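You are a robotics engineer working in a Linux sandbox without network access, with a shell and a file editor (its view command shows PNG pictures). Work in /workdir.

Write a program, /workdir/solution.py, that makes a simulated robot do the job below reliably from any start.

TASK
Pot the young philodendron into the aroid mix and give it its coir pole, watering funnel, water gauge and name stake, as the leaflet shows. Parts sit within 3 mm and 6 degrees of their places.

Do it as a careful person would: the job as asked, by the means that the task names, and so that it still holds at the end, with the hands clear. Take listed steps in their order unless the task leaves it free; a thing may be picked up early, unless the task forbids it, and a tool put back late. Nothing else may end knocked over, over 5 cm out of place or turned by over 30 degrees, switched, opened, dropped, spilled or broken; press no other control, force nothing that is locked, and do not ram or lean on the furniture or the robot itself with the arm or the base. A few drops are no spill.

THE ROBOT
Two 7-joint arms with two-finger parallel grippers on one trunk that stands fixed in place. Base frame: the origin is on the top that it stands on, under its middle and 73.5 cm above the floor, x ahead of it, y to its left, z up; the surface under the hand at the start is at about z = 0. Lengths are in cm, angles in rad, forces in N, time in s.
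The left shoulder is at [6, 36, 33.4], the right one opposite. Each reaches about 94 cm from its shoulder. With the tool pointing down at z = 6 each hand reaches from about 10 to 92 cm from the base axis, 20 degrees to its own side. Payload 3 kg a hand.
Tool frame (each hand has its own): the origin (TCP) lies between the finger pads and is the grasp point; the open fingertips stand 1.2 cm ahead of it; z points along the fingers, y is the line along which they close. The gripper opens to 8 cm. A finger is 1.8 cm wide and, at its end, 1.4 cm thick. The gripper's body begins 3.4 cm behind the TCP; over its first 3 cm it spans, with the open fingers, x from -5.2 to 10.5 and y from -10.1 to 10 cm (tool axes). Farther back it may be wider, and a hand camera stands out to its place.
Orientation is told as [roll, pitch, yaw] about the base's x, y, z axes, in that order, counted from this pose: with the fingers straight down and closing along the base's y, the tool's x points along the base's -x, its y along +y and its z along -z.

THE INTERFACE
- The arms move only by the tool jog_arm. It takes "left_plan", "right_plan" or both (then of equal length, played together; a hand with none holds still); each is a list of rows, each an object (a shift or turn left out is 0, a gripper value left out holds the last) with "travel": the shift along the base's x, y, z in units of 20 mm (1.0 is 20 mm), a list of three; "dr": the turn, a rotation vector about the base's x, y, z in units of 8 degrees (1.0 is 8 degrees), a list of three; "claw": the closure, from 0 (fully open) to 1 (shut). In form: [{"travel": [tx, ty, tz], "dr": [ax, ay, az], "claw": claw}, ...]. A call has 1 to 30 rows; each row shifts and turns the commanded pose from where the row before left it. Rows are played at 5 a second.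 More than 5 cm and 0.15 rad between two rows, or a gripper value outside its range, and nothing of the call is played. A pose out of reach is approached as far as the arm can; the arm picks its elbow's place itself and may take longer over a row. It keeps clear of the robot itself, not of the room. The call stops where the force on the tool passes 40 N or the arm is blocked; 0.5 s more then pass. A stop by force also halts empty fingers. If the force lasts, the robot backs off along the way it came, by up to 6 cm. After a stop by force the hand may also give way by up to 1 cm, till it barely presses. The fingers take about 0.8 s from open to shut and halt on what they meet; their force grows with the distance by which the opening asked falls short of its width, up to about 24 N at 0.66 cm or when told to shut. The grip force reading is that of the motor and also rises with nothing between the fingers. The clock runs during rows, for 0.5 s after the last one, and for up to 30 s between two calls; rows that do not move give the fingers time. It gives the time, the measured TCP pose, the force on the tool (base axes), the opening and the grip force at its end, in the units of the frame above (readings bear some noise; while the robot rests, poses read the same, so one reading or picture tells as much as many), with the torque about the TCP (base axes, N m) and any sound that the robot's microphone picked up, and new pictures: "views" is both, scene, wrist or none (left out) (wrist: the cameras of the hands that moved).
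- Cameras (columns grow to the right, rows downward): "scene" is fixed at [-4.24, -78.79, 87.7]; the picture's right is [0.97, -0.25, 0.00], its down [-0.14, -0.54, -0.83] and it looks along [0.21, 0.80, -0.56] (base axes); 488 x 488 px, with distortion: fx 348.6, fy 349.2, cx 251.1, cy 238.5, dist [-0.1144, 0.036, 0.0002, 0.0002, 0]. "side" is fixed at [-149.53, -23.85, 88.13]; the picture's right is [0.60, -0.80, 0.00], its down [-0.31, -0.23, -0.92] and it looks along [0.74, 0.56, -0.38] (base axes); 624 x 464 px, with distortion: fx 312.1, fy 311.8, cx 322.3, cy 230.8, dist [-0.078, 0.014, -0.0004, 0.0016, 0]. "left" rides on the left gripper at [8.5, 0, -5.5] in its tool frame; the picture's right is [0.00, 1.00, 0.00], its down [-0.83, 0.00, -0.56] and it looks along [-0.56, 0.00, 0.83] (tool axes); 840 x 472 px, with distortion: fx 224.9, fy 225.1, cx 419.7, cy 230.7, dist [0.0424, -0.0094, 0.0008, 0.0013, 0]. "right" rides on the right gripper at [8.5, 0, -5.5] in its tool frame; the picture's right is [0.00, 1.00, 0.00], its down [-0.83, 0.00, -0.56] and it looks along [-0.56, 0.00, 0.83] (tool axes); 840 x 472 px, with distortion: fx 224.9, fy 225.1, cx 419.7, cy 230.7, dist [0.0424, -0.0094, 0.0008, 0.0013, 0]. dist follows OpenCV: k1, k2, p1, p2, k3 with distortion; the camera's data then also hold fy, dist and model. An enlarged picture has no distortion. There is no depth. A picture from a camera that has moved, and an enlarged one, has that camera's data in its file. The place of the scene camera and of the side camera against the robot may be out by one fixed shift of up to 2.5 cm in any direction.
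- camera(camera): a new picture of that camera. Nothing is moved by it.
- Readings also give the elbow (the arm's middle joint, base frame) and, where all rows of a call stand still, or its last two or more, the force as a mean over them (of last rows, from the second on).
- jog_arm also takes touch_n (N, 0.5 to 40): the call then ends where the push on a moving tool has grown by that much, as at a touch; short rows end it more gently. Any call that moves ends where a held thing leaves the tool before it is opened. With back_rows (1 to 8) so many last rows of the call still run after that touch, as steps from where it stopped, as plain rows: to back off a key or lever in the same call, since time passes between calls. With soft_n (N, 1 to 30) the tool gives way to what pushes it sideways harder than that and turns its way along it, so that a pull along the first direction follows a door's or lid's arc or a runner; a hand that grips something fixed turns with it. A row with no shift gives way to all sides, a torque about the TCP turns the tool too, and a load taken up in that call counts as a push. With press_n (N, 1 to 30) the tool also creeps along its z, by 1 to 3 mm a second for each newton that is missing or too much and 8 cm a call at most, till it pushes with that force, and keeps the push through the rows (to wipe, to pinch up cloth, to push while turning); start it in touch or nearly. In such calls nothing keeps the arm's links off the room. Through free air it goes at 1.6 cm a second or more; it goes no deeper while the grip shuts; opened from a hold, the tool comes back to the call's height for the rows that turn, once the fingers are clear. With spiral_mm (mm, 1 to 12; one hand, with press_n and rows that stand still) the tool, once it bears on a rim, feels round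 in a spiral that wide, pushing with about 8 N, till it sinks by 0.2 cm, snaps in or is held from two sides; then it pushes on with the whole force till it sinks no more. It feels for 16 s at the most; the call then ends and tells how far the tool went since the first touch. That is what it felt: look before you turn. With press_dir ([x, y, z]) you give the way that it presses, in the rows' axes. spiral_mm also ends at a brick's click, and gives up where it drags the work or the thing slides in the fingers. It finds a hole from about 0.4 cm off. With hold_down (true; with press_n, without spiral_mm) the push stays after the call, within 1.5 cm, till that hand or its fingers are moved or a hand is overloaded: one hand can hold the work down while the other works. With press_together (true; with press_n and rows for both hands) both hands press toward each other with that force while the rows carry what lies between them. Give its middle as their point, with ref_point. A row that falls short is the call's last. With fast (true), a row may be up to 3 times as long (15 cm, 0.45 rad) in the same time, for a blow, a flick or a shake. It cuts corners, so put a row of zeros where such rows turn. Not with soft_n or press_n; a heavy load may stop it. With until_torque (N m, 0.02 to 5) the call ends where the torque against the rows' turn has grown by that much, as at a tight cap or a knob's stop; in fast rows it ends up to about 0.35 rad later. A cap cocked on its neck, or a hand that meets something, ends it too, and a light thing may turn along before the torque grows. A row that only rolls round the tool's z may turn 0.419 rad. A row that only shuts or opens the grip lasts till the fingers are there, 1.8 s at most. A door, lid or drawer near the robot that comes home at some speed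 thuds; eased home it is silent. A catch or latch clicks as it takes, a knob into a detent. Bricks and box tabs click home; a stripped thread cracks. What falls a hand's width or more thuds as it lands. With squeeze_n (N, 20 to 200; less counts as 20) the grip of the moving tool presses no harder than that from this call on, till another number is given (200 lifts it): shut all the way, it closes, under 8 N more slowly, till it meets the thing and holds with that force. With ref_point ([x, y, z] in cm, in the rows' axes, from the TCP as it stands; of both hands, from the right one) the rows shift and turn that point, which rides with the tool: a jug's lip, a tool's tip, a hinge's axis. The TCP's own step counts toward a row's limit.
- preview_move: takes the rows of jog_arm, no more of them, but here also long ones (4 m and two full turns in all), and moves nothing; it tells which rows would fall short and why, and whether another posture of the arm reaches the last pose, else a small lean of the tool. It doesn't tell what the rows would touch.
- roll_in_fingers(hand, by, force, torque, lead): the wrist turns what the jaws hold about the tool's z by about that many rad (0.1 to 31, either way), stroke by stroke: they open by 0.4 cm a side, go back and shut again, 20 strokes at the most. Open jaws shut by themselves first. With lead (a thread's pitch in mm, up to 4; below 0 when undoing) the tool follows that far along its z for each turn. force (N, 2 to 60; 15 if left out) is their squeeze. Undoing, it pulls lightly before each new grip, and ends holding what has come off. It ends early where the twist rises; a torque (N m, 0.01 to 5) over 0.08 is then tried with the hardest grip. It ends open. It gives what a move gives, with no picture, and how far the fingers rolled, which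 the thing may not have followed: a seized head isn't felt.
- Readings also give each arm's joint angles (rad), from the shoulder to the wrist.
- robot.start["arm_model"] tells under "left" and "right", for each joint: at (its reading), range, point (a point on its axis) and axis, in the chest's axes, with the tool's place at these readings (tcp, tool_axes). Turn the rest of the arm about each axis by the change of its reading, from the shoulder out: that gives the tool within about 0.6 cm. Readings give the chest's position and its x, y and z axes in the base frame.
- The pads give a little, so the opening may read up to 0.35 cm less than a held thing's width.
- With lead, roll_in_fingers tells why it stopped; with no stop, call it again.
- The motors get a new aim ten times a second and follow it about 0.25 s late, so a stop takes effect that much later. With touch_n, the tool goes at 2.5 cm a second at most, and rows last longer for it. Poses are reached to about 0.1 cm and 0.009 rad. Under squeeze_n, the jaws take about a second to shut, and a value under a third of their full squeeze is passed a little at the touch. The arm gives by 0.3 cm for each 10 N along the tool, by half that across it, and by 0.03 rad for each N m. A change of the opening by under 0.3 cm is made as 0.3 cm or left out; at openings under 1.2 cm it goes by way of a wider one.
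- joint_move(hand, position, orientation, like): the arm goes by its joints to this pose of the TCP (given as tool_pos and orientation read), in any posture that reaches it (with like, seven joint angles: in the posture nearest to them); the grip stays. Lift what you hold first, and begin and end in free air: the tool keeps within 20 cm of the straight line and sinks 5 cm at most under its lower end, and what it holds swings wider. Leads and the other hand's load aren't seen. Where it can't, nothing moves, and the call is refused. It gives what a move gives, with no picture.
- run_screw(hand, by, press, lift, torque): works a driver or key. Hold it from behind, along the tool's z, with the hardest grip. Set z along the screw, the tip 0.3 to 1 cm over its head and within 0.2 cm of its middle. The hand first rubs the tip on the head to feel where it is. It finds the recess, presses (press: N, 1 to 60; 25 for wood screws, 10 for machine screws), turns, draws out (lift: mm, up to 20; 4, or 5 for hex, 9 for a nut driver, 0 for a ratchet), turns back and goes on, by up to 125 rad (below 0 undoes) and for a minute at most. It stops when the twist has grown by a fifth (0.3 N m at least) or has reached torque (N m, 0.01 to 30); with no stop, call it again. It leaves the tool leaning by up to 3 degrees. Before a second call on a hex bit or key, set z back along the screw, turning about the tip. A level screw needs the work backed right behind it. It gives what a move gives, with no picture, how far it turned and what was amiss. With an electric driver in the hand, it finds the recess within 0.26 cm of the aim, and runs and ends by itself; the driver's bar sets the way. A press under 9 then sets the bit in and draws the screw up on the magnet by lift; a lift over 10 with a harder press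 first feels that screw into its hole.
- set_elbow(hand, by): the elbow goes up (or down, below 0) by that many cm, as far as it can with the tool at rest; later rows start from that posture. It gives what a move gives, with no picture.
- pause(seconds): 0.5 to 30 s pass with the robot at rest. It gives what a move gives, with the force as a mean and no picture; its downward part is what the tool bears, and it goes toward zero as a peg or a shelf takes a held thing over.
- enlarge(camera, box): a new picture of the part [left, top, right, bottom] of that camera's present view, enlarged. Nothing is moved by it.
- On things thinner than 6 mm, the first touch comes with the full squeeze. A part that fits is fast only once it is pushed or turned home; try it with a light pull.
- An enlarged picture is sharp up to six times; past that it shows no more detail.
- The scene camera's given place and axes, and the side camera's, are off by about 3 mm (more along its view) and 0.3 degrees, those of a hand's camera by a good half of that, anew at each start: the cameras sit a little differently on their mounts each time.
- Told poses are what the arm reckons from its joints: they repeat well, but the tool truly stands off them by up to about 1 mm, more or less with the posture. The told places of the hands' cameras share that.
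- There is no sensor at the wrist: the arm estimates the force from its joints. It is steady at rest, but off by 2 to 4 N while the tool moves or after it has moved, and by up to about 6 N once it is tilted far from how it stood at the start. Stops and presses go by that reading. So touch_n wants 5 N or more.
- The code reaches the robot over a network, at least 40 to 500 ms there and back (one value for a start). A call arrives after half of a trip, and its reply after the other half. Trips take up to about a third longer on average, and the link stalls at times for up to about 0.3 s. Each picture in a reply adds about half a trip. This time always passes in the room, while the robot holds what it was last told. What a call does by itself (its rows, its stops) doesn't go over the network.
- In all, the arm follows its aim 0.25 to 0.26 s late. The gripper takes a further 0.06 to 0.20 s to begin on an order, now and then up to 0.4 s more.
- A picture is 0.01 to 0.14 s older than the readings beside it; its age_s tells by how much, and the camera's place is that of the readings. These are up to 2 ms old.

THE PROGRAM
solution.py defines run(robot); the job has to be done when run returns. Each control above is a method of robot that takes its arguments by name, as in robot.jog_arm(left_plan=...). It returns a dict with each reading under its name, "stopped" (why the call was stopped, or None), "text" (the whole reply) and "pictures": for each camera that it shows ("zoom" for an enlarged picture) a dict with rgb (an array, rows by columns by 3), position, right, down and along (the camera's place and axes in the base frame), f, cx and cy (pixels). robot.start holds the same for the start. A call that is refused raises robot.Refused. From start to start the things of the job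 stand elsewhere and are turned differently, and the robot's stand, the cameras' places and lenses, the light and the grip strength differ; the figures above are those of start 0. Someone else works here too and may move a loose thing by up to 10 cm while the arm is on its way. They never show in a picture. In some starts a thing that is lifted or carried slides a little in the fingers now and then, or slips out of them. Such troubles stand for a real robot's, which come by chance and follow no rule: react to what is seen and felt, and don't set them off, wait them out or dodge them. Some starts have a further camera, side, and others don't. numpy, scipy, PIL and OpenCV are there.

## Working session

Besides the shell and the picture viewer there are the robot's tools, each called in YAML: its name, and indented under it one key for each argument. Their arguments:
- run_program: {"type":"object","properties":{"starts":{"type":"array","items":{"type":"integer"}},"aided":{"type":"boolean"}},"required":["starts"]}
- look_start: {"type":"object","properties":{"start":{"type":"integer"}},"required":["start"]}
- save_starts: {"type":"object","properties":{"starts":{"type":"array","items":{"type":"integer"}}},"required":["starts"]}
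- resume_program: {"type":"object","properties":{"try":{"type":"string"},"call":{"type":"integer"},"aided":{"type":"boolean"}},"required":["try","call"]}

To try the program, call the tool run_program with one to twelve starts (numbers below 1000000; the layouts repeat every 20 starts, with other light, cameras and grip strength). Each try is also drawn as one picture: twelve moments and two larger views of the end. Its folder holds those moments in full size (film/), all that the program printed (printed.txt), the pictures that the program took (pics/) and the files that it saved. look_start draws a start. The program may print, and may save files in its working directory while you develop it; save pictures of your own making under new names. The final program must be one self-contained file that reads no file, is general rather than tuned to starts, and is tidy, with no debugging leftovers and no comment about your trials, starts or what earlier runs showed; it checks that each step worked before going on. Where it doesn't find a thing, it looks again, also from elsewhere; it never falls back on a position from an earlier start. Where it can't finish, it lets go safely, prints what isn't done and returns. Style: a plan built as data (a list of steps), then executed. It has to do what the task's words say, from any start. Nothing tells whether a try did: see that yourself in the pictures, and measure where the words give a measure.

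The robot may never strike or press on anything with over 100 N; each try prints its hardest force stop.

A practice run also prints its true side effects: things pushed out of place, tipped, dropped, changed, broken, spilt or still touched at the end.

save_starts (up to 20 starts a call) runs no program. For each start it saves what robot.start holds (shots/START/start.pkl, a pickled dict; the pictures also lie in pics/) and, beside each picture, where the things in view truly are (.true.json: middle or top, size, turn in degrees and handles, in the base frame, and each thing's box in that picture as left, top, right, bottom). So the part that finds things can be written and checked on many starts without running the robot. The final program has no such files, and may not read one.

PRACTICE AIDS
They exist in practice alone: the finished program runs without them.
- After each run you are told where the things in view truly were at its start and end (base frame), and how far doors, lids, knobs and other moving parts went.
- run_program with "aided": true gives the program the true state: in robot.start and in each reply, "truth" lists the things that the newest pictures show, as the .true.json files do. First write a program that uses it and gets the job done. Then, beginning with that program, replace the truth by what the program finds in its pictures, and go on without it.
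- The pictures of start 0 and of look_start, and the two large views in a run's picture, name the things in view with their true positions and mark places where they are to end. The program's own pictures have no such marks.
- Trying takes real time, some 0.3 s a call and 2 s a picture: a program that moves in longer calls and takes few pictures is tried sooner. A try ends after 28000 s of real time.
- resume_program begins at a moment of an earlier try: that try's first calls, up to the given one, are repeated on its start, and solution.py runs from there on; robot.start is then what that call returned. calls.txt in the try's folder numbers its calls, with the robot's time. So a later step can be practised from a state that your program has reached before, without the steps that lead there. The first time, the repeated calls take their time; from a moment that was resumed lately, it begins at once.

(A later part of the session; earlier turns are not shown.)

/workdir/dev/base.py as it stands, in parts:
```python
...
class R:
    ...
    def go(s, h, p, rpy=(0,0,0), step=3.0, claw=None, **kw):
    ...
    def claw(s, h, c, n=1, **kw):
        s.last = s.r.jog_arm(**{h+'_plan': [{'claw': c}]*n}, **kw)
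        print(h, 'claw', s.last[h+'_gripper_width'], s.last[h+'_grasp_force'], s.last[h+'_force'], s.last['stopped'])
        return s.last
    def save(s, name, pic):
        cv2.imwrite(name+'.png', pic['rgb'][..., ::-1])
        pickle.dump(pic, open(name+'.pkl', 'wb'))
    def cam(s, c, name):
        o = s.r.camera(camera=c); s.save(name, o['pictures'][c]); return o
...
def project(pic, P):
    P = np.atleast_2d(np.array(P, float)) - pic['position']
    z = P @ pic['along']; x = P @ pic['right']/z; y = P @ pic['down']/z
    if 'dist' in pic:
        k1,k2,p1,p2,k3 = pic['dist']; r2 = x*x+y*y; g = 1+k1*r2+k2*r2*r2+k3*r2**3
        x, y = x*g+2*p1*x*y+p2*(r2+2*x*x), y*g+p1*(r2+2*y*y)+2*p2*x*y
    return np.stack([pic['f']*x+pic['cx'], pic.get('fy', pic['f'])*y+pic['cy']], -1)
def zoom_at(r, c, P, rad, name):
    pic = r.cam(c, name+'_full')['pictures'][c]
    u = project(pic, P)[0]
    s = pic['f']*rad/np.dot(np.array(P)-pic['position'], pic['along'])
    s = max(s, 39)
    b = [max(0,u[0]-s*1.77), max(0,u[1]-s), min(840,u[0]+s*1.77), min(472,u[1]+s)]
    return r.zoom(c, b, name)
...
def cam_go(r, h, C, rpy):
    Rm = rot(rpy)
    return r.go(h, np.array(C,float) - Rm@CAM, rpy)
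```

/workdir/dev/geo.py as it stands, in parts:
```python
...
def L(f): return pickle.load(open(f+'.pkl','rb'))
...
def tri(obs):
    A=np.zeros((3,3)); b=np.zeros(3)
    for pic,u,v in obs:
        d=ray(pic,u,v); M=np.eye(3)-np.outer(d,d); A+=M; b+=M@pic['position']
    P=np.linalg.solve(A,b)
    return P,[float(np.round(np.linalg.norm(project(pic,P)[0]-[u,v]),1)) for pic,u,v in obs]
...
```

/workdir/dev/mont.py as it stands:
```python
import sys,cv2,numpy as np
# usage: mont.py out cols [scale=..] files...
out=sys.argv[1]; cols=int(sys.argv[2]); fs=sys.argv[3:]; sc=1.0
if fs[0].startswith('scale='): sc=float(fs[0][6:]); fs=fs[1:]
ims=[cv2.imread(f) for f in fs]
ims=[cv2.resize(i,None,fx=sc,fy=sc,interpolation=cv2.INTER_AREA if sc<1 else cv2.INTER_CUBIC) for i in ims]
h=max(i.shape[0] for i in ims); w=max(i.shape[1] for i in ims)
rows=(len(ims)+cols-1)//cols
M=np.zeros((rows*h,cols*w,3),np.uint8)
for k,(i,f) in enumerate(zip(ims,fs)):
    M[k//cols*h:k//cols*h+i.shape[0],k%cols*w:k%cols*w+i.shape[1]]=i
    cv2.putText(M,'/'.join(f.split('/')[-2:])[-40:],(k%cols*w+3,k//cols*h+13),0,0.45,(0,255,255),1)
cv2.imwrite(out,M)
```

View /workdir/view/a.png

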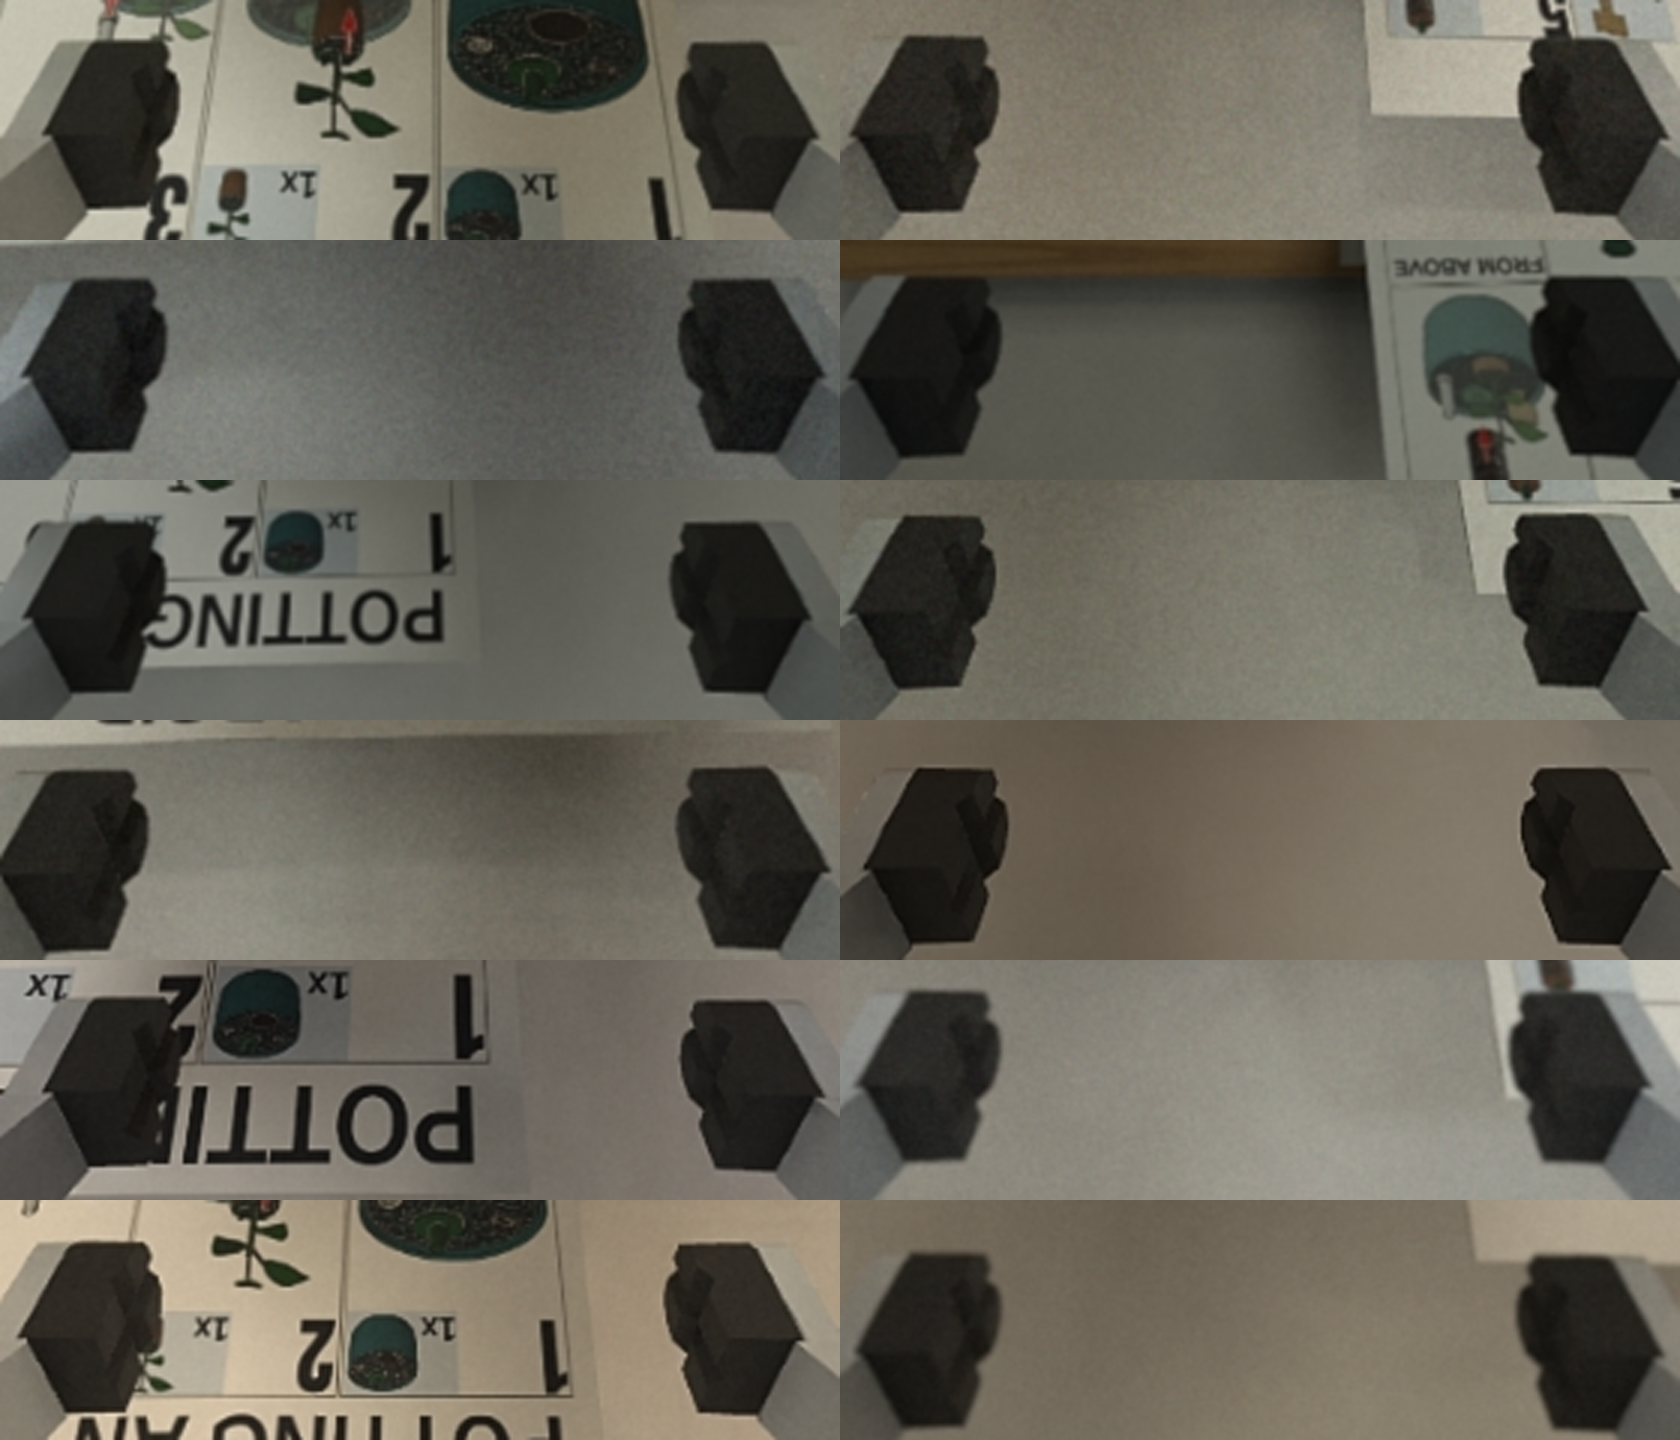

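```bash
cd /workdir && cat dev/base.py > solution.py; cat >> solution.py <<'EOF'
def run(robot):
    r = R(robot)
    P = np.array([38.5,19.5,0])
    r.go('right', [45, -30, 38])
    for k,yaw in enumerate([0, 0.9, 1.5, -0.9, -1.8, -2.6, -3.3]):
        C = P + [-15*math.cos(yaw), -15*math.sin(yaw), 27]
        cam_go(r,'left',C,(0,0,yaw))
        zoom_at(r, 'left', [38.5,20.4,9], 8, f'plant{k}')
        print(r.last['left_tool_pos'], r.last['left_orientation'])
    cam_go(r,'left',[38.5,19,36],(0,0.59,-1.7))
    zoom_at(r, 'left', [38.5,20.4,12], 7, f'plant7')
    cam_go(r,'left',[38.5,19,36],(0,0.59,0))
    zoom_at(r, 'left', [38.5,20.4,12], 7, f'plant8')
    r.go('left', [45, 15, 30])
    # right camera looks at the left gripper
    r.go('right', [45, -20, 38], (0,0,0))
    r.go('right', [45, -20, 36], (0,-0.95,1.57))
    r.cam('right','grip_full')
    zoom_at(r, 'right', [45,15,39], 16, 'grip0')
    print(r.last['left_tool_pos'], r.last['left_orientation'])
    r.go('left', [45, 15, 30], (0,0,-1.57))
    zoom_at(r, 'right', [45,15,39], 16, 'grip1')
    r.claw('left', 1)
    zoom_at(r, 'right', [45,15,33], 6, 'grip2')
    r.go('left', [45, 15, 30], (0,0,0))
    zoom_at(r, 'right', [45,15,33], 6, 'grip3')
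    print(robot.preview_move(left_plan=[{'travel':[0,0,-5],'dr':[0,10,0]},{'travel':[40,0,0]}]))
EOF
```

```text
(no output)
```

run_program:
  starts: [0]

```text
start 0: the program ran to its end; ended at 59 s after 44 calls; force stops 0; side effects: none; picture: runs/005_start0/film.png
truly, at the start (base frame, cm): young philodendron middle [38.5, 20.4, 8.5], turned 165.0 degrees; coir pole section middle [36.5, -17.2, 5.4], turned 131.0 degrees; coir pole section middle [48.5, -24.5, 5.4], turned 71.0 degrees; coir pole section middle [49.0, -4.8, 5.4], turned -92.0 degrees; watering funnel middle [38.8, -30.0, 3.3], turned -170.0 degrees; water gauge middle [48.5, 39.6, 4.8], turned -157.0 degrees; bamboo name stake middle [43.1, 33.5, 4.9], turned -90.0 degrees; leaflet middle [66.2, 7.3, 13.3], turned -91.0 degrees; glazed planter middle [35.0, 3.5, 6.4], turned -90.0 degrees; work board middle [36.2, 3.5, 1.8], turned -90.0 degrees
truly, at the end (base frame, cm): young philodendron middle [38.5, 20.4, 8.5], turned 165.0 degrees; coir pole section middle [36.5, -17.2, 5.4], turned 131.0 degrees; coir pole section middle [48.5, -24.5, 5.4], turned 71.0 degrees; coir pole section middle [49.0, -4.8, 5.4], turned -92.0 degrees; watering funnel middle [38.8, -30.0, 3.3], turned -170.0 degrees; water gauge middle [48.5, 39.6, 4.8], turned -157.0 degrees; bamboo name stake middle [43.1, 33.5, 4.9], turned -90.0 degrees; glazed planter middle [35.0, 3.5, 6.4], turned -90.0 degrees; leaflet middle [66.2, 7.3, 13.3], turned -91.0 degrees; work board middle [36.2, 3.5, 1.8], turned -90.0 degrees
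[0.232, -0.424, 0.456, 2.805, 0.272, 0.749, 1.351] [-0.9, 33.9, 65.2]
[34.56, 14.32, 21.54] [0.005, 0.002, 0.904]
left [38.02, 12.99, 21.47] [-0.002, -0.003, 1.496] [-1.0, -0.6, 0.0] 7.99 [0.068, -0.321, 0.585, 2.702, 0.26, 0.728, 1.929] [2.32, 31.69, 65.6]
[38.02, 12.99, 21.47] [-0.002, -0.003, 1.496]
left [34.45, 24.66, 21.5] [-0.007, 0.004, -0.901] [-0.5, -1.3, 0.5] 7.99 [0.421, -0.585, -0.052, 2.964, -0.035, 0.768, -0.497] [-3.5, 40.7, 64.3]
[34.45, 24.66, 21.5] [-0.007, 0.004, -0.901]
left [39.95, 25.83, 21.46] [-0.002, -0.004, -1.798] [-1.3, -0.5, 1.2] 7.99 [0.555, -0.417, -0.293, 2.824, -0.171, 0.728, -1.384] [2.5, 40.99, 65.47]
[39.95, 25.83, 21.46] [-0.002, -0.004, -1.798]
left [44.04, 22.9, 21.55] [0.007, 0.002, -2.601] [-1.2, 0.2, 0.0] 7.99 [0.74, -0.276, -0.426, 2.684, -0.169, 0.709, -2.145] [7.29, 39.4, 65.89]
[44.04, 22.9, 21.55] [0.007, 0.002, -2.601]
left [44.92, 18.39, 21.5] [0.002, 0.0, 2.981] [-0.3, 0.3, 1.0] 7.99 [0.885, -0.195, -0.471, 2.606, -0.133, 0.714, -2.78] [9.61, 37.5, 65.81]
[44.92, 18.39, 21.5] [0.002, 0.0, 2.981]
left [38.08, 15.08, 26.81] [0.007, 0.594, -1.693] [-0.7, -0.5, 0.9] 7.99 [0.745, -0.199, 0.044, 2.464, -0.469, 1.297, -0.681] [7.11, 34.49, 66.0]
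left [42.39, 18.99, 26.66] [-0.003, 0.586, 0.002] [0.5, -0.2, 0.0] 7.99 [0.487, -0.017, -0.143, 2.234, 0.19, 1.484, 0.276] [13.31, 33.5, 65.11]
left [44.95, 15.01, 29.98] [-0.003, 0.003, -0.005] [-0.7, -0.5, 1.8] 7.99 [0.517, -0.274, -0.023, 2.459, -0.002, 0.96, 0.49] [5.5, 36.52, 66.09]
right [44.98, -19.92, 37.98] [-0.005, 0.001, -0.002] [0.3, -1.1, -0.5] 7.99 [0.262, -0.419, 0.115, 2.375, 0.047, 1.185, 0.353] [0.5, -36.51, 65.6]
right [45.0, -20.18, 36.0] [0.002, -0.948, 1.577] [0.2, 0.3, -0.4] 7.99 [1.016, -0.689, -0.866, 2.634, 0.565, 0.845, -1.71] [2.89, -52.91, 61.2]
[44.96, 15.0, 29.98] [-0.003, 0.004, -0.007]
left [44.98, 15.02, 29.98] [-0.002, -0.002, -1.569] [0.5, 0.6, -0.5] 7.99 [0.726, -0.281, -0.225, 2.457, -0.073, 0.96, -1.018] [6.4, 38.12, 66.01]
left claw 0.0 18.7 [-0.2, 0.8, -0.3] None
left [45.04, 15.01, 29.93] [0.003, 0.002, 0.0] [0.2, 0.3, 0.2] 0.0 [0.511, -0.272, -0.017, 2.457, -0.009, 0.958, 0.501] [5.61, 36.38, 66.1]
{'stopped': None, 'text': 'left hand would fall short: row 2 (row 2: the arm is stretched; short by 68.1 cm and 0.0 rad; no clear posture reaches the last pose from here)', 'left hand would fall short': 'row 2 (row 2: the arm is stretched; short by 68.1 cm and 0.0 rad; no clear posture reaches the last pose from here)', 'pictures': {}}
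```

```bash
cd /workdir; d=runs/005_start0; python3 dev/mont.py view/a.png 2 scale=0.9 $d/plant{0,1,2,3,4,5,6,7}.png;  python3 dev/mont.py view/b.png 2 $d/grip{0,1,2,3}.png
```

```text
(no output)
```

View /workdir/view/a.png

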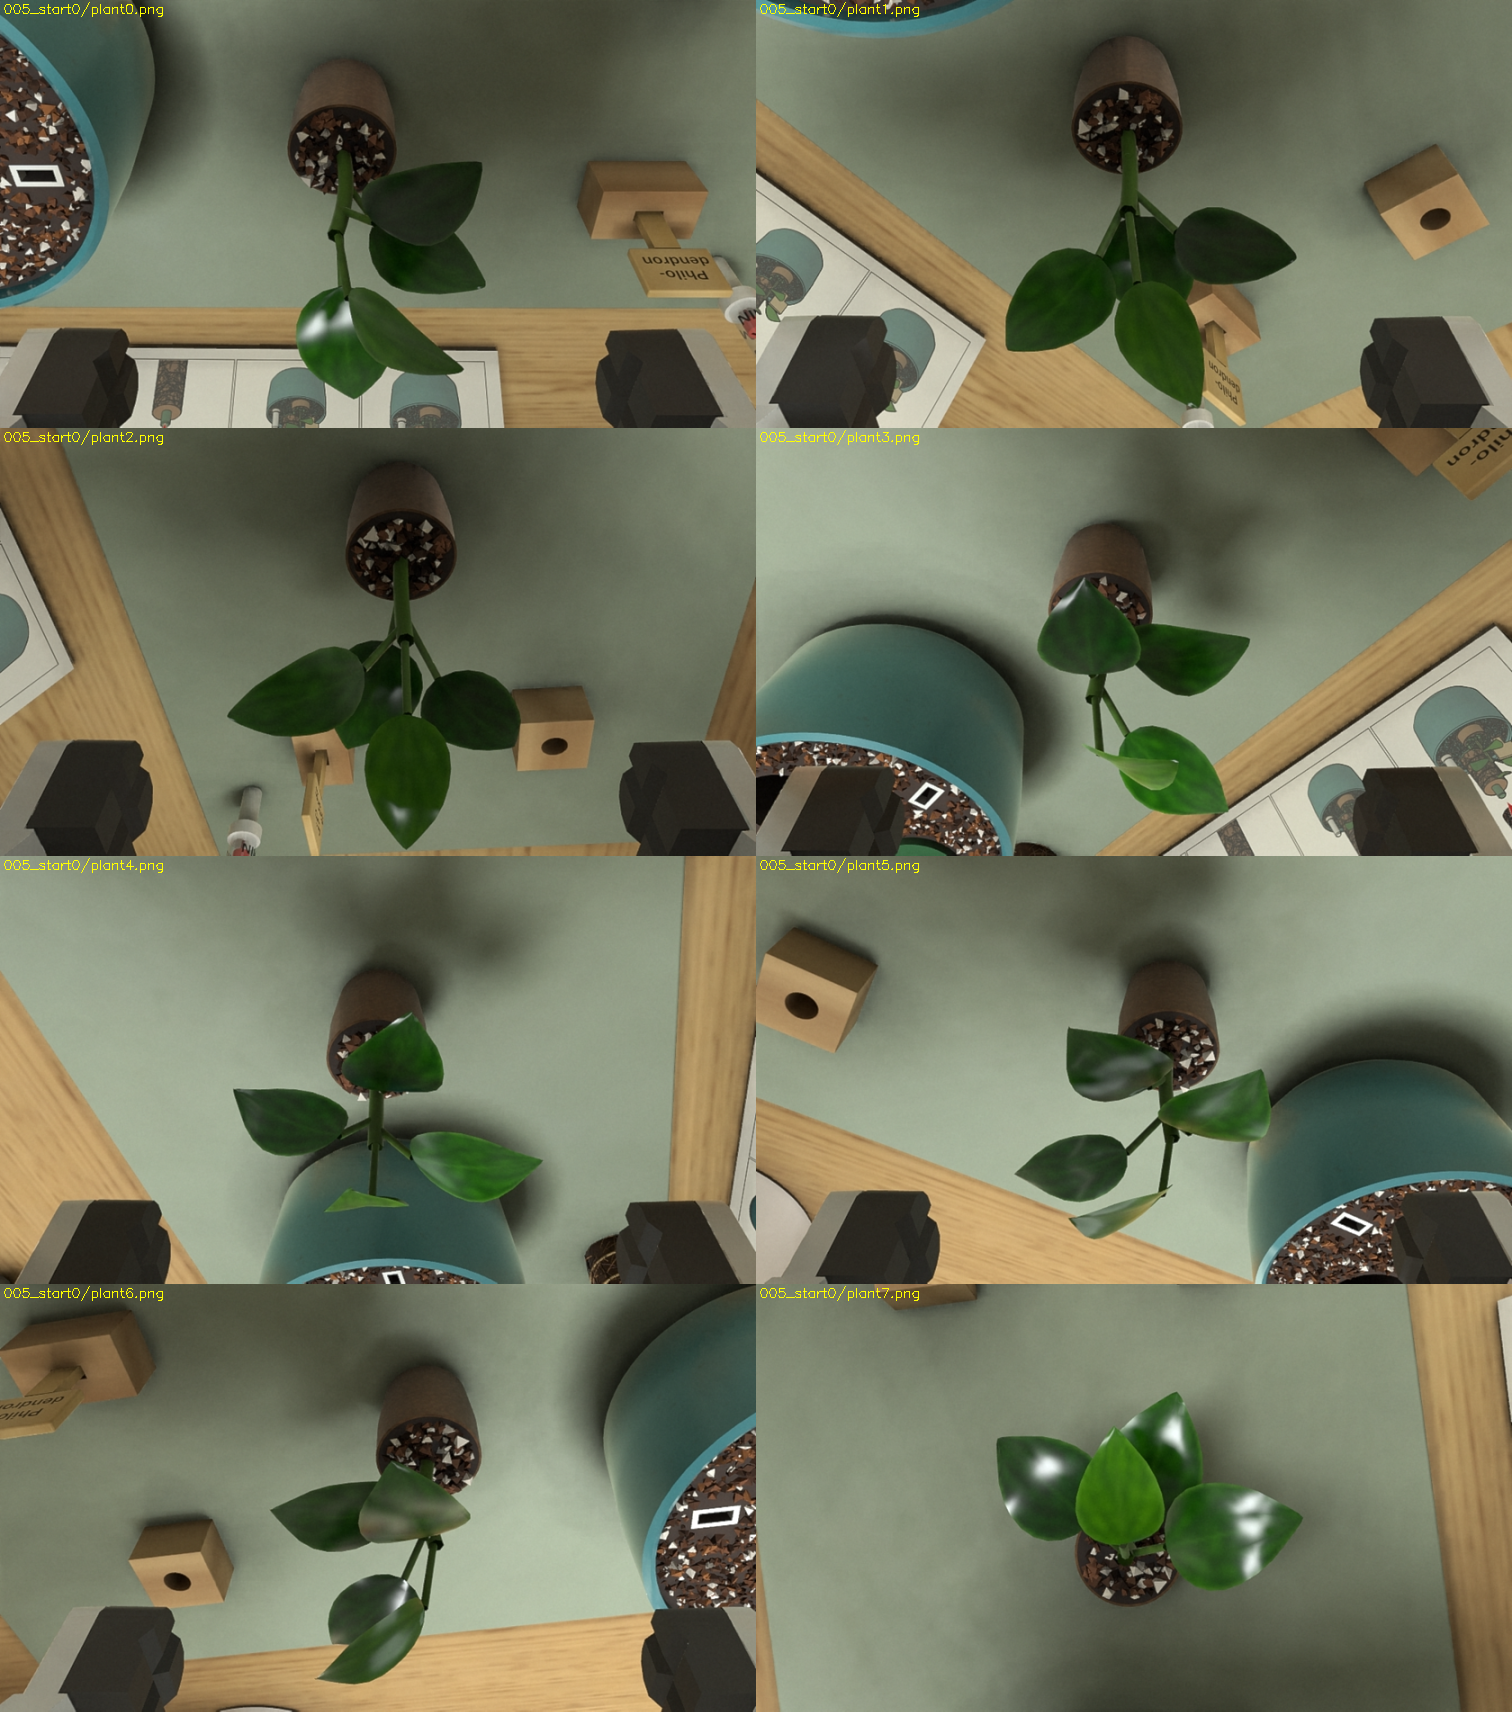

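View /workdir/view/b.png

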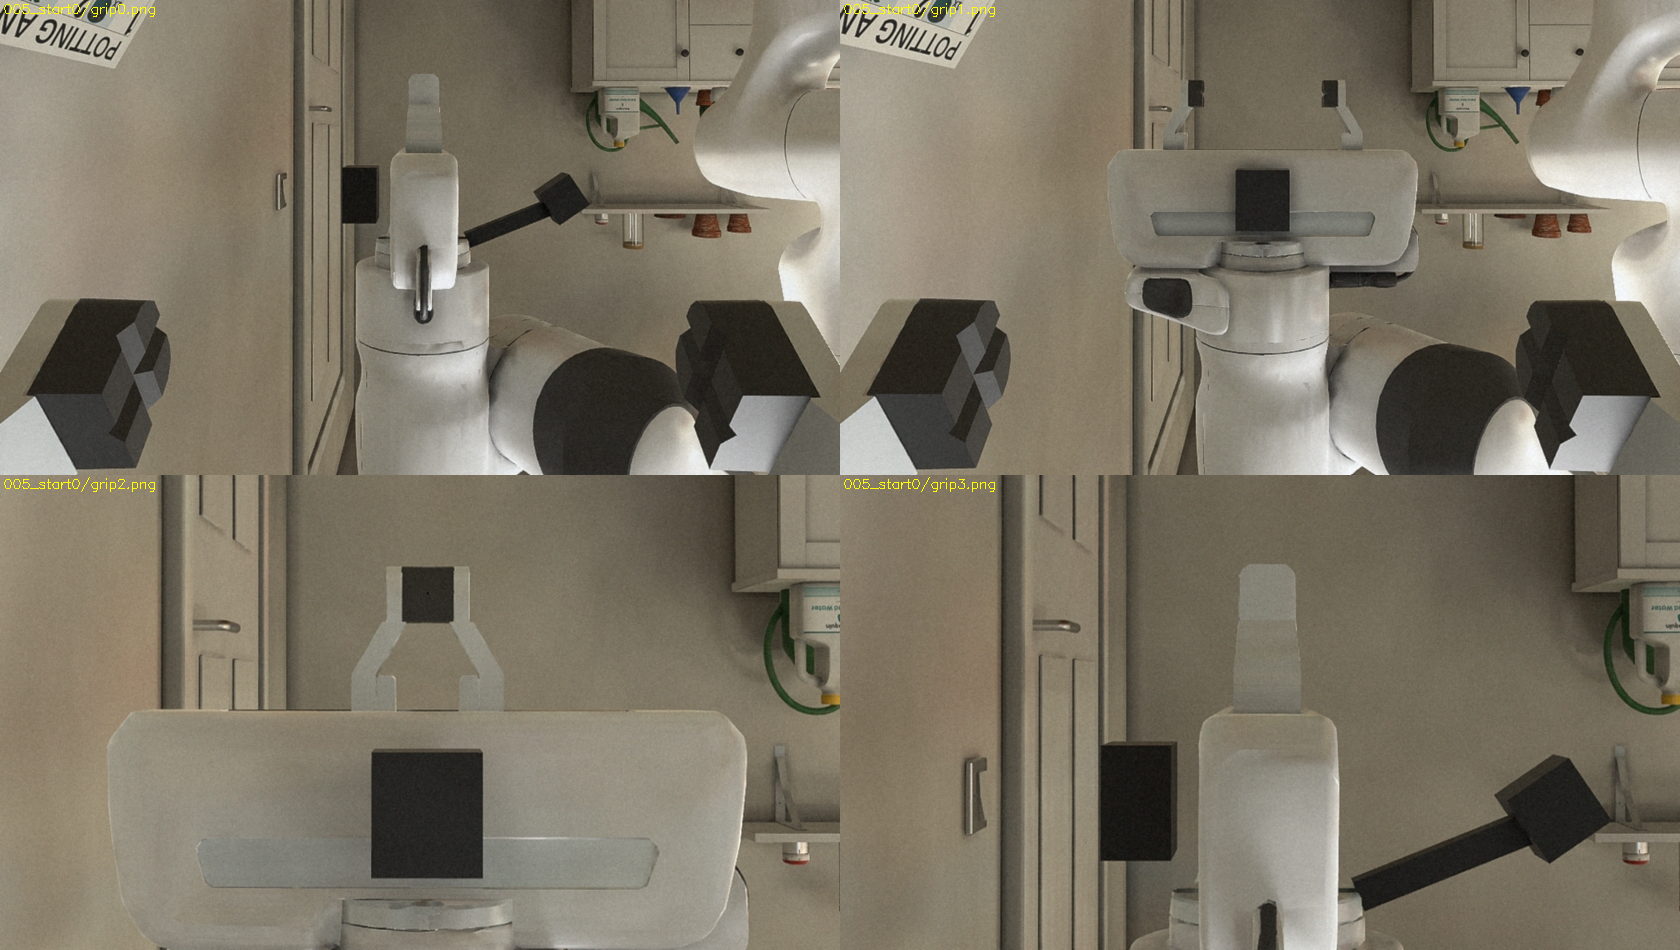

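```bash
cd /workdir; cat >> dev/geo.py <<'EOF'
def fixcam(pic, m):
    A=np.stack([pic['right'],pic['down'],pic['along']],1)
    B=A@Rot.from_rotvec(m[3:6]).as_matrix()
    q=dict(pic); q.update(position=pic['position']+A@m[:3], right=B[:,0], down=B[:,1], along=B[:,2]); return q
EOF
cat > /tmp/m.py <<'EOF'
exec(open('/workdir/dev/geo.py').read())
d='runs/004_start0/'
a,b,c=L(d+'pl_top'),L(d+'pl_obl'),L(d+'pl_obl2')
F={'ring':[(a,294.5,284),(b,280,249),(c,329,246.5)],'slot':[(a,555.5,273.5),(b,575,240.5),(c,616.5,238)],
'pegtop':[(a,426.5,343.5),(b,430,341),(c,458,338)],'disc':[(a,426.5,335),(b,429,296),(c,490,289)],'pocket':[(a,426.5,154.5),(b,428.5,123),(c,415,121)]}
P=[L(f'runs/005_start0/plant{k}') for k in range(9)]
def add(k,**kw):
    for n,(u,v) in kw.items(): F.setdefault(n,[]).append((P[k],(u-756*(k%2)+.5)/.9-.5,(v-428*(k//2)+.5)/.9-.5))
add(0,A=(463,371),B=(354,397),C=(482,162),D=(486,287),sb=(343,153),st=(333,234),Ab=(347,290),slot=(37,176),rim=(342,148))
add(1,B=(1006,351),C=(1296,257),sb=(1128,133),st=(1130,210),rim=(1127,128),Ab=(1137,284),Bb=(1103,254),Cb=(1175,228))
add(2,A=(407,848),B=(228,716),st=(406,641),sb=(401,561),rim=(401,555),Ab=(408,714),Bb=(364,668),Cb=(438,677))
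add(3,C=(1085,578),D=(1250,638),B=(1228,811),A=(1179,760),slot=(926,796),st=(1094,699),Ab=(1098,749),Bb=(1126,735))
add(4,D=(412,1013),C=(233,1089),B=(543,1161),A=(347,1189),st=(375,1149),Bb=(411,1156),Cb=(343,1136))
add(5,D=(1069,1027),B=(1263,1069),C=(1014,1174),A=(1068,1218),slot=(1351,1224),Ab=(1166,1190),Cb=(1127,1152))
add(6,D=(270,1510),B=(395,1462),C=(330,1644),A=(316,1679),slot=(716,1518),st=(435,1546),Ab=(425,1608),rim=(429,1456))
add(7,A=(1115,1428),D=(1177,1392),C=(997,1438),B=(1303,1518),Bb=(1166,1550))
names=list(F)
def res(x):
    r=[x[:3]/0.16*.5,x[3:6]/0.003*.5]
    for i,n in enumerate(names):
        for p,u,v in F[n]: r.append(project(fixcam(p,x[:6]),x[6+3*i:9+3*i])[0]-[u,v])
    return np.concatenate(r)
x0=np.concatenate([np.zeros(6)]+[tri(F[n])[0] for n in names])
s=least_squares(res,x0,loss='soft_l1',x_scale=np.r_[[.1]*3,[.003]*3,[.1]*(len(x0)-6)])
print(s.x[:6]*[1,1,1,57,57,57], np.sqrt(np.mean(s.fun**2)))
m=s.x[:6]; np.save('dev/m0.npy',m)
for i,n in enumerate(names): print(n,s.x[6+3*i:9+3*i],tri([(fixcam(p,m),u,v) for p,u,v in F[n]])[1])
EOF
python3 /tmp/m.py
```

```text
[-0.149 -0.174 -0.318 -0.186 -0.087  0.034] 1.3474092262862483
ring [36.601 -1.327  9.484] [0.5, 0.1, 0.8]
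slot [36.213  8.186  9.533] [0.8, 0.4, 0.4, 0.7, 0.4, 0.9, 0.8]
pegtop [38.363  3.511 11.791] [1.1, 0.8, 0.6]
disc [38.366  3.48   9.826] [0.9, 1.9, 2.5]
pocket [31.82   3.473  9.403] [0.5, 0.7, 0.9]
A [38.033 22.319 16.064] [3.3, 0.7, 1.8, 4.0, 0.4, 1.6, 0.9]
B [43.458 19.173 13.287] [2.0, 3.2, 1.6, 0.8, 0.7, 1.5, 3.1, 1.2]
C [34.066 23.093 11.777] [1.4, 1.8, 1.3, 1.1, 0.5, 3.2, 1.5]
D [40.231 24.058 10.782] [2.5, 1.9, 0.8, 0.5, 1.4, 0.8]
sb [37.76  18.752  5.876] [0.5, 0.8, 0.6]
st [37.712 18.593 10.866] [2.0, 2.0, 1.0, 1.9, 1.9, 1.8]
Ab [37.761 19.058 13.577] [5.0, 4.8, 3.3, 2.1, 4.6, 1.5]
rim [37.773 18.699  5.507] [0.7, 0.9, 1.2, 1.2]
Bb [39.105 18.783 11.866] [2.9, 0.9, 1.5, 1.5, 2.2]
Cb [36.737 19.865 11.331] [1.9, 2.3, 3.4, 1.7]
```

```bash
cd /workdir && cat >> dev/base.py <<'EOF'
def tilted(az, th, flip=False):
    """hand stands toward azimuth az from the TCP, th from vertical; camera on the upper side unless flip"""
    z = -np.array([math.cos(az)*math.sin(th), math.sin(az)*math.sin(th), math.cos(th)])
    x = np.array([-math.cos(az)*math.cos(th), -math.sin(az)*math.cos(th), math.sin(th)])
    if flip: x = -x
    return np.stack([x, np.cross(z, x), z], 1)
def tr(o, name):
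    return [t for t in o.get('truth', []) if name in t['name']]
EOF
cat dev/base.py > solution.py; cat >> solution.py <<'EOF'
def run(robot):
    r = R(robot)
    t = tr(robot.start,'philo')[0]; print(t)
    y = math.radians(t['yaw']); B = Rot.from_rotvec([0,0,y]).as_matrix()
    P = np.array([*t['centre'][:2], 0.9]) - B@[-0.33,-1.83,0]
    az = y+math.pi/2
    r.go('left', P+[0,0,24], tilted(az,0))
    r.go('left', P+B@[0,-1.7,14.6], tilted(az,0), touch_n=6)
    r.cam('left','a0')
    r.claw('left',1, views='wrist'); print(tr(r.last,'philo'))
    r.cam('left','a1')
    r.claw('left',0)
    r.go('left', P+[0,0,24], tilted(az,0), views='wrist'); print(tr(r.last,'philo'))
    Rm = tilted(az, math.radians(55))
    G = P+B@[0,0.2,6.8]
    r.go('left', G-Rm[:,2]*8+[0,0,8], Rm, claw=0.6)
    r.go('left', G-Rm[:,2]*8, Rm)
    r.cam('left','a2')
    r.go('left', G, Rm, touch_n=8)
    r.cam('left','a3')
    r.claw('left',1, views='wrist'); print(tr(r.last,'philo'))
    r.cam('left','a4'); r.cam('scene','s4')
    r.go('left', G+[0,0,5], Rm, views='wrist'); print(tr(r.last,'philo'))
    r.cam('left','a5'); r.cam('scene','s5')
    print(r.last['text'])
EOF
```

```text
(no output)
```

run_program:
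  starts: [18]
  aided: true

```text
start 18: the program ran to its end; ended at 23 s after 18 calls; force stops 0; side effects: pole plant is still touched; picture: runs/006_start18/film.png
truly, at the start (base frame, cm): young philodendron middle [24.8, 21.0, 8.5], turned -50.0 degrees; coir pole section middle [28.6, -10.1, 5.4], turned -101.0 degrees; coir pole section middle [36.7, -33.8, 5.4], turned -118.0 degrees; coir pole section middle [45.9, -9.8, 5.4], turned 100.0 degrees; watering funnel middle [34.2, -19.5, 3.3], turned 35.0 degrees; water gauge middle [38.2, 38.2, 4.8], turned -79.0 degrees; bamboo name stake middle [38.1, 33.5, 4.9], turned -90.0 degrees; leaflet middle [60.2, 0.4, 13.3], turned -88.0 degrees; glazed planter middle [30.0, 3.5, 6.4], turned -90.0 degrees
truly, at the end (base frame, cm): young philodendron middle [24.9, 21.0, 13.6], turned -51.0 degrees; coir pole section middle [28.6, -10.1, 5.4], turned -101.0 degrees; coir pole section middle [36.7, -33.8, 5.4], turned -118.0 degrees; coir pole section middle [45.9, -9.8, 5.4], turned 100.0 degrees; watering funnel middle [34.2, -19.5, 3.3], turned 35.0 degrees; water gauge middle [38.2, 38.2, 4.8], turned -79.0 degrees; glazed planter middle [30.0, 3.5, 6.4], turned -90.0 degrees; work board middle [31.2, 3.5, 1.8], turned -90.0 degrees; leaflet middle [60.2, 0.4, 13.3], turned -88.0 degrees
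: [0.9, 16.1]}
left [26.33, 21.97, 24.89] [0.0, 0.0, 0.702] [0.5, -0.4, -2.3] 8.0 [0.002, -1.154, 0.7, 3.03, 0.674, 1.239, 0.778] [-20.4, 30.68, 52.0]
left [25.75, 21.19, 19.11] [0.005, 0.002, 0.693] [0.7, 1.3, -0.6] 8.0 [-0.353, -1.723, 1.295, 3.032, 1.309, 1.756, 0.447] [-20.88, 17.69, 30.8]
left claw 0.0 21.4 [0.8, 1.2, -0.5] None
[{'name': 'young philodendron', 'centre': [24.8, 21.0, 8.5], 'size': [10.1, 8.1, 15.2], 'yaw': -50.0, 'tilt': 0, 'foot_top_z': [0.9, 16.1]}]
left claw 8.0 0.0 [0.8, 1.2, -0.5] None
left [26.36, 21.95, 24.94] [0.004, 0.002, 0.701] [-0.1, 0.9, -0.6] 8.0 [-0.382, -1.557, 1.005, 2.969, 1.007, 1.651, 0.464] [-20.6, 17.8, 38.29]
[{'name': 'young philodendron', 'centre': [24.8, 21.0, 8.5], 'size': [10.1, 8.1, 15.2], 'yaw': -50.0, 'tilt': 0, 'foot_top_z': [0.9, 16.1]}]
left [31.61, 26.17, 20.3] [-0.005, 0.958, 0.7] [0.6, -1.0, -0.6] 3.23 [-1.326, -0.445, 1.312, 2.621, 0.784, 1.707, 0.105] [10.91, 22.69, 62.8]
left [31.59, 26.27, 12.24] [-0.004, 0.96, 0.691] [-0.3, -0.8, -0.5] 3.23 [-1.841, -0.41, 1.895, 2.616, 0.848, 1.503, 0.012] [17.5, 23.62, 61.3]
left [26.49, 22.1, 7.71] [0.004, 0.962, 0.703] [1.5, -1.5, -1.1] 3.23 [-1.794, -0.461, 2.056, 2.724, 1.065, 1.403, -0.045] [17.02, 20.5, 59.99]
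left claw 0.38 27.8 [2.2, -1.4, -1.2] None
[{'name': 'young philodendron', 'centre': [24.8, 21.0, 8.5], 'size': [10.1, 8.1, 15.2], 'yaw': -50.0, 'tilt': 0, 'foot_top_z': [0.9, 16.2]}]
left [26.61, 22.07, 12.69] [0.001, 0.958, 0.698] [1.9, -1.2, -0.9] 0.22 [-1.415, -0.187, 1.604, 2.786, 0.85, 1.325, 0.161] [13.21, 28.69, 64.4]
[{'name': 'young philodendron', 'centre': [24.8, 21.0, 13.5], 'size': [10.1, 8.1, 15.2], 'yaw': -51.0, 'tilt': 0, 'foot_top_z': [5.9, 21.2]}]
time: 22.3
left_tool_pos: [26.61, 22.07, 12.69]
left_orientation: [0.001, 0.958, 0.698]
left_force: [1.9, -1.2, -0.9]
left_ft_torque: [0.18, 0.2, -0.33]
left_gripper_width: 0.22
left_grasp_force: 28.3
left_joint angles: [-1.415, -0.187, 1.604, 2.786, 0.85, 1.325, 0.161]
left_elbow: [13.21, 28.69, 64.4]
right_tool_pos: [56.61, -16.29, 37.11]
right_orientation: [0.0, 0.0, 0.0]
right_force: [1.1, -0.1, 0.4]
right_ft_torque: [-0.02, 0.1, 0.06]
right_gripper_width: 8.0
right_grasp_force: 0.0
right_joint angles: [0.291, -0.042, 0.08, 2.016, 0.003, 1.168, 0.368]
right_elbow: [12.4, -33.39, 65.3]
left joints allow a turn about the tool's z of: [5.236, -2.094]
chest position: [0.01, 0.01, 33.4]
chest axes: [[1.0, 0.0001, 0.0], [-0.0001, 1.0, 0.0], [0.0, 0.0, 1.0]]
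head pan, tilt: [0.005, 1.051]
```

```bash
cd /workdir; d=runs/006_start18; python3 dev/mont.py view/a.png 2 $d/{a2,a3,a4,a5,s4,s5}.png
```

```text
(no output)
```

View /workdir/view/a.png

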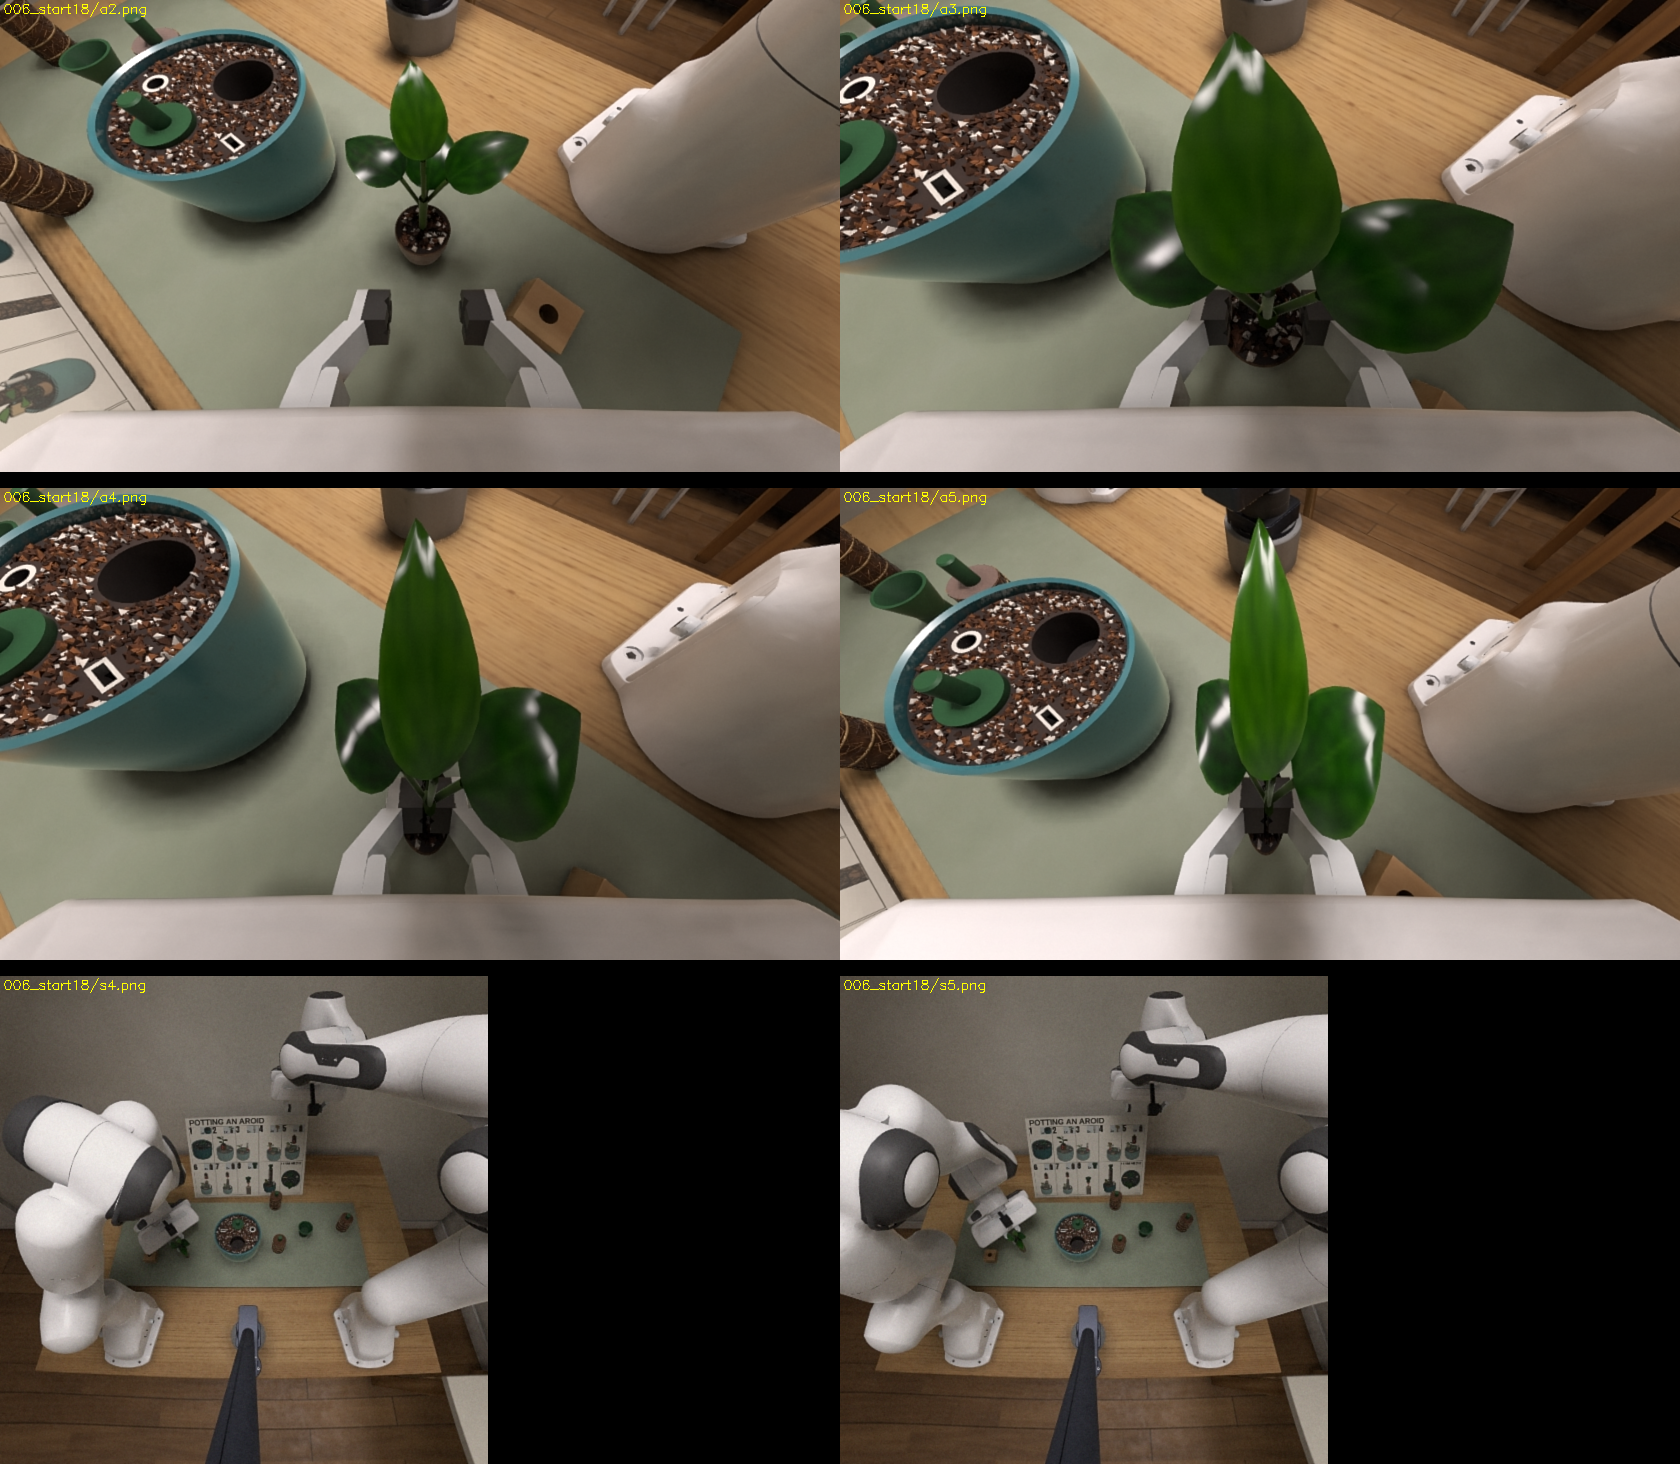

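```bash
cd /workdir && cat dev/base.py > solution.py; cat >> solution.py <<'EOF'
def run(robot):
    r = R(robot)
    t = tr(robot.start,'philo')[0]; print(t)
    y = math.radians(t['yaw']); B = Rot.from_rotvec([0,0,y]).as_matrix()
    P = np.array([*t['centre'][:2], 0.9]) - B@[-0.33,-1.83,0]
    az = y+math.pi/2
    r.go('right', [43,-10,34], (0,0,0))
    r.go('right', [43,-5,26], (0,-0.4,1.57))
    def look(n):
        o=zoom_at(r,'right',P+[0,0,9],10,n); print(n,tr(o,'philo'))
    r.go('left', P+[0,0,24], tilted(az,0))
    r.go('left', P+B@[0,-1.7,14.6], tilted(az,0), touch_n=6)
    look('a0')
    r.claw('left',1, views='wrist'); print(tr(r.last,'philo'))
    look('a1')
    r.claw('left',0)
    r.go('left', P+[0,0,12], tilted(az,0), touch_n=6, views='wrist'); look('a2')
    r.go('left', P+[0,0,10.5], tilted(az,0), touch_n=6, views='wrist'); look('a3')
    r.go('left', P+[0,0,9], tilted(az,0), touch_n=6, views='wrist'); look('a4')
    r.go('left', P+[0,0,7], tilted(az,0), touch_n=6, views='wrist'); look('a5')
    r.go('left', P+[0,0,4], tilted(az,0), touch_n=6, views='wrist'); look('a6')
    r.go('left', P+[0,0,24], tilted(az,0)); look('a7')
EOF
```

```text
(no output)
```

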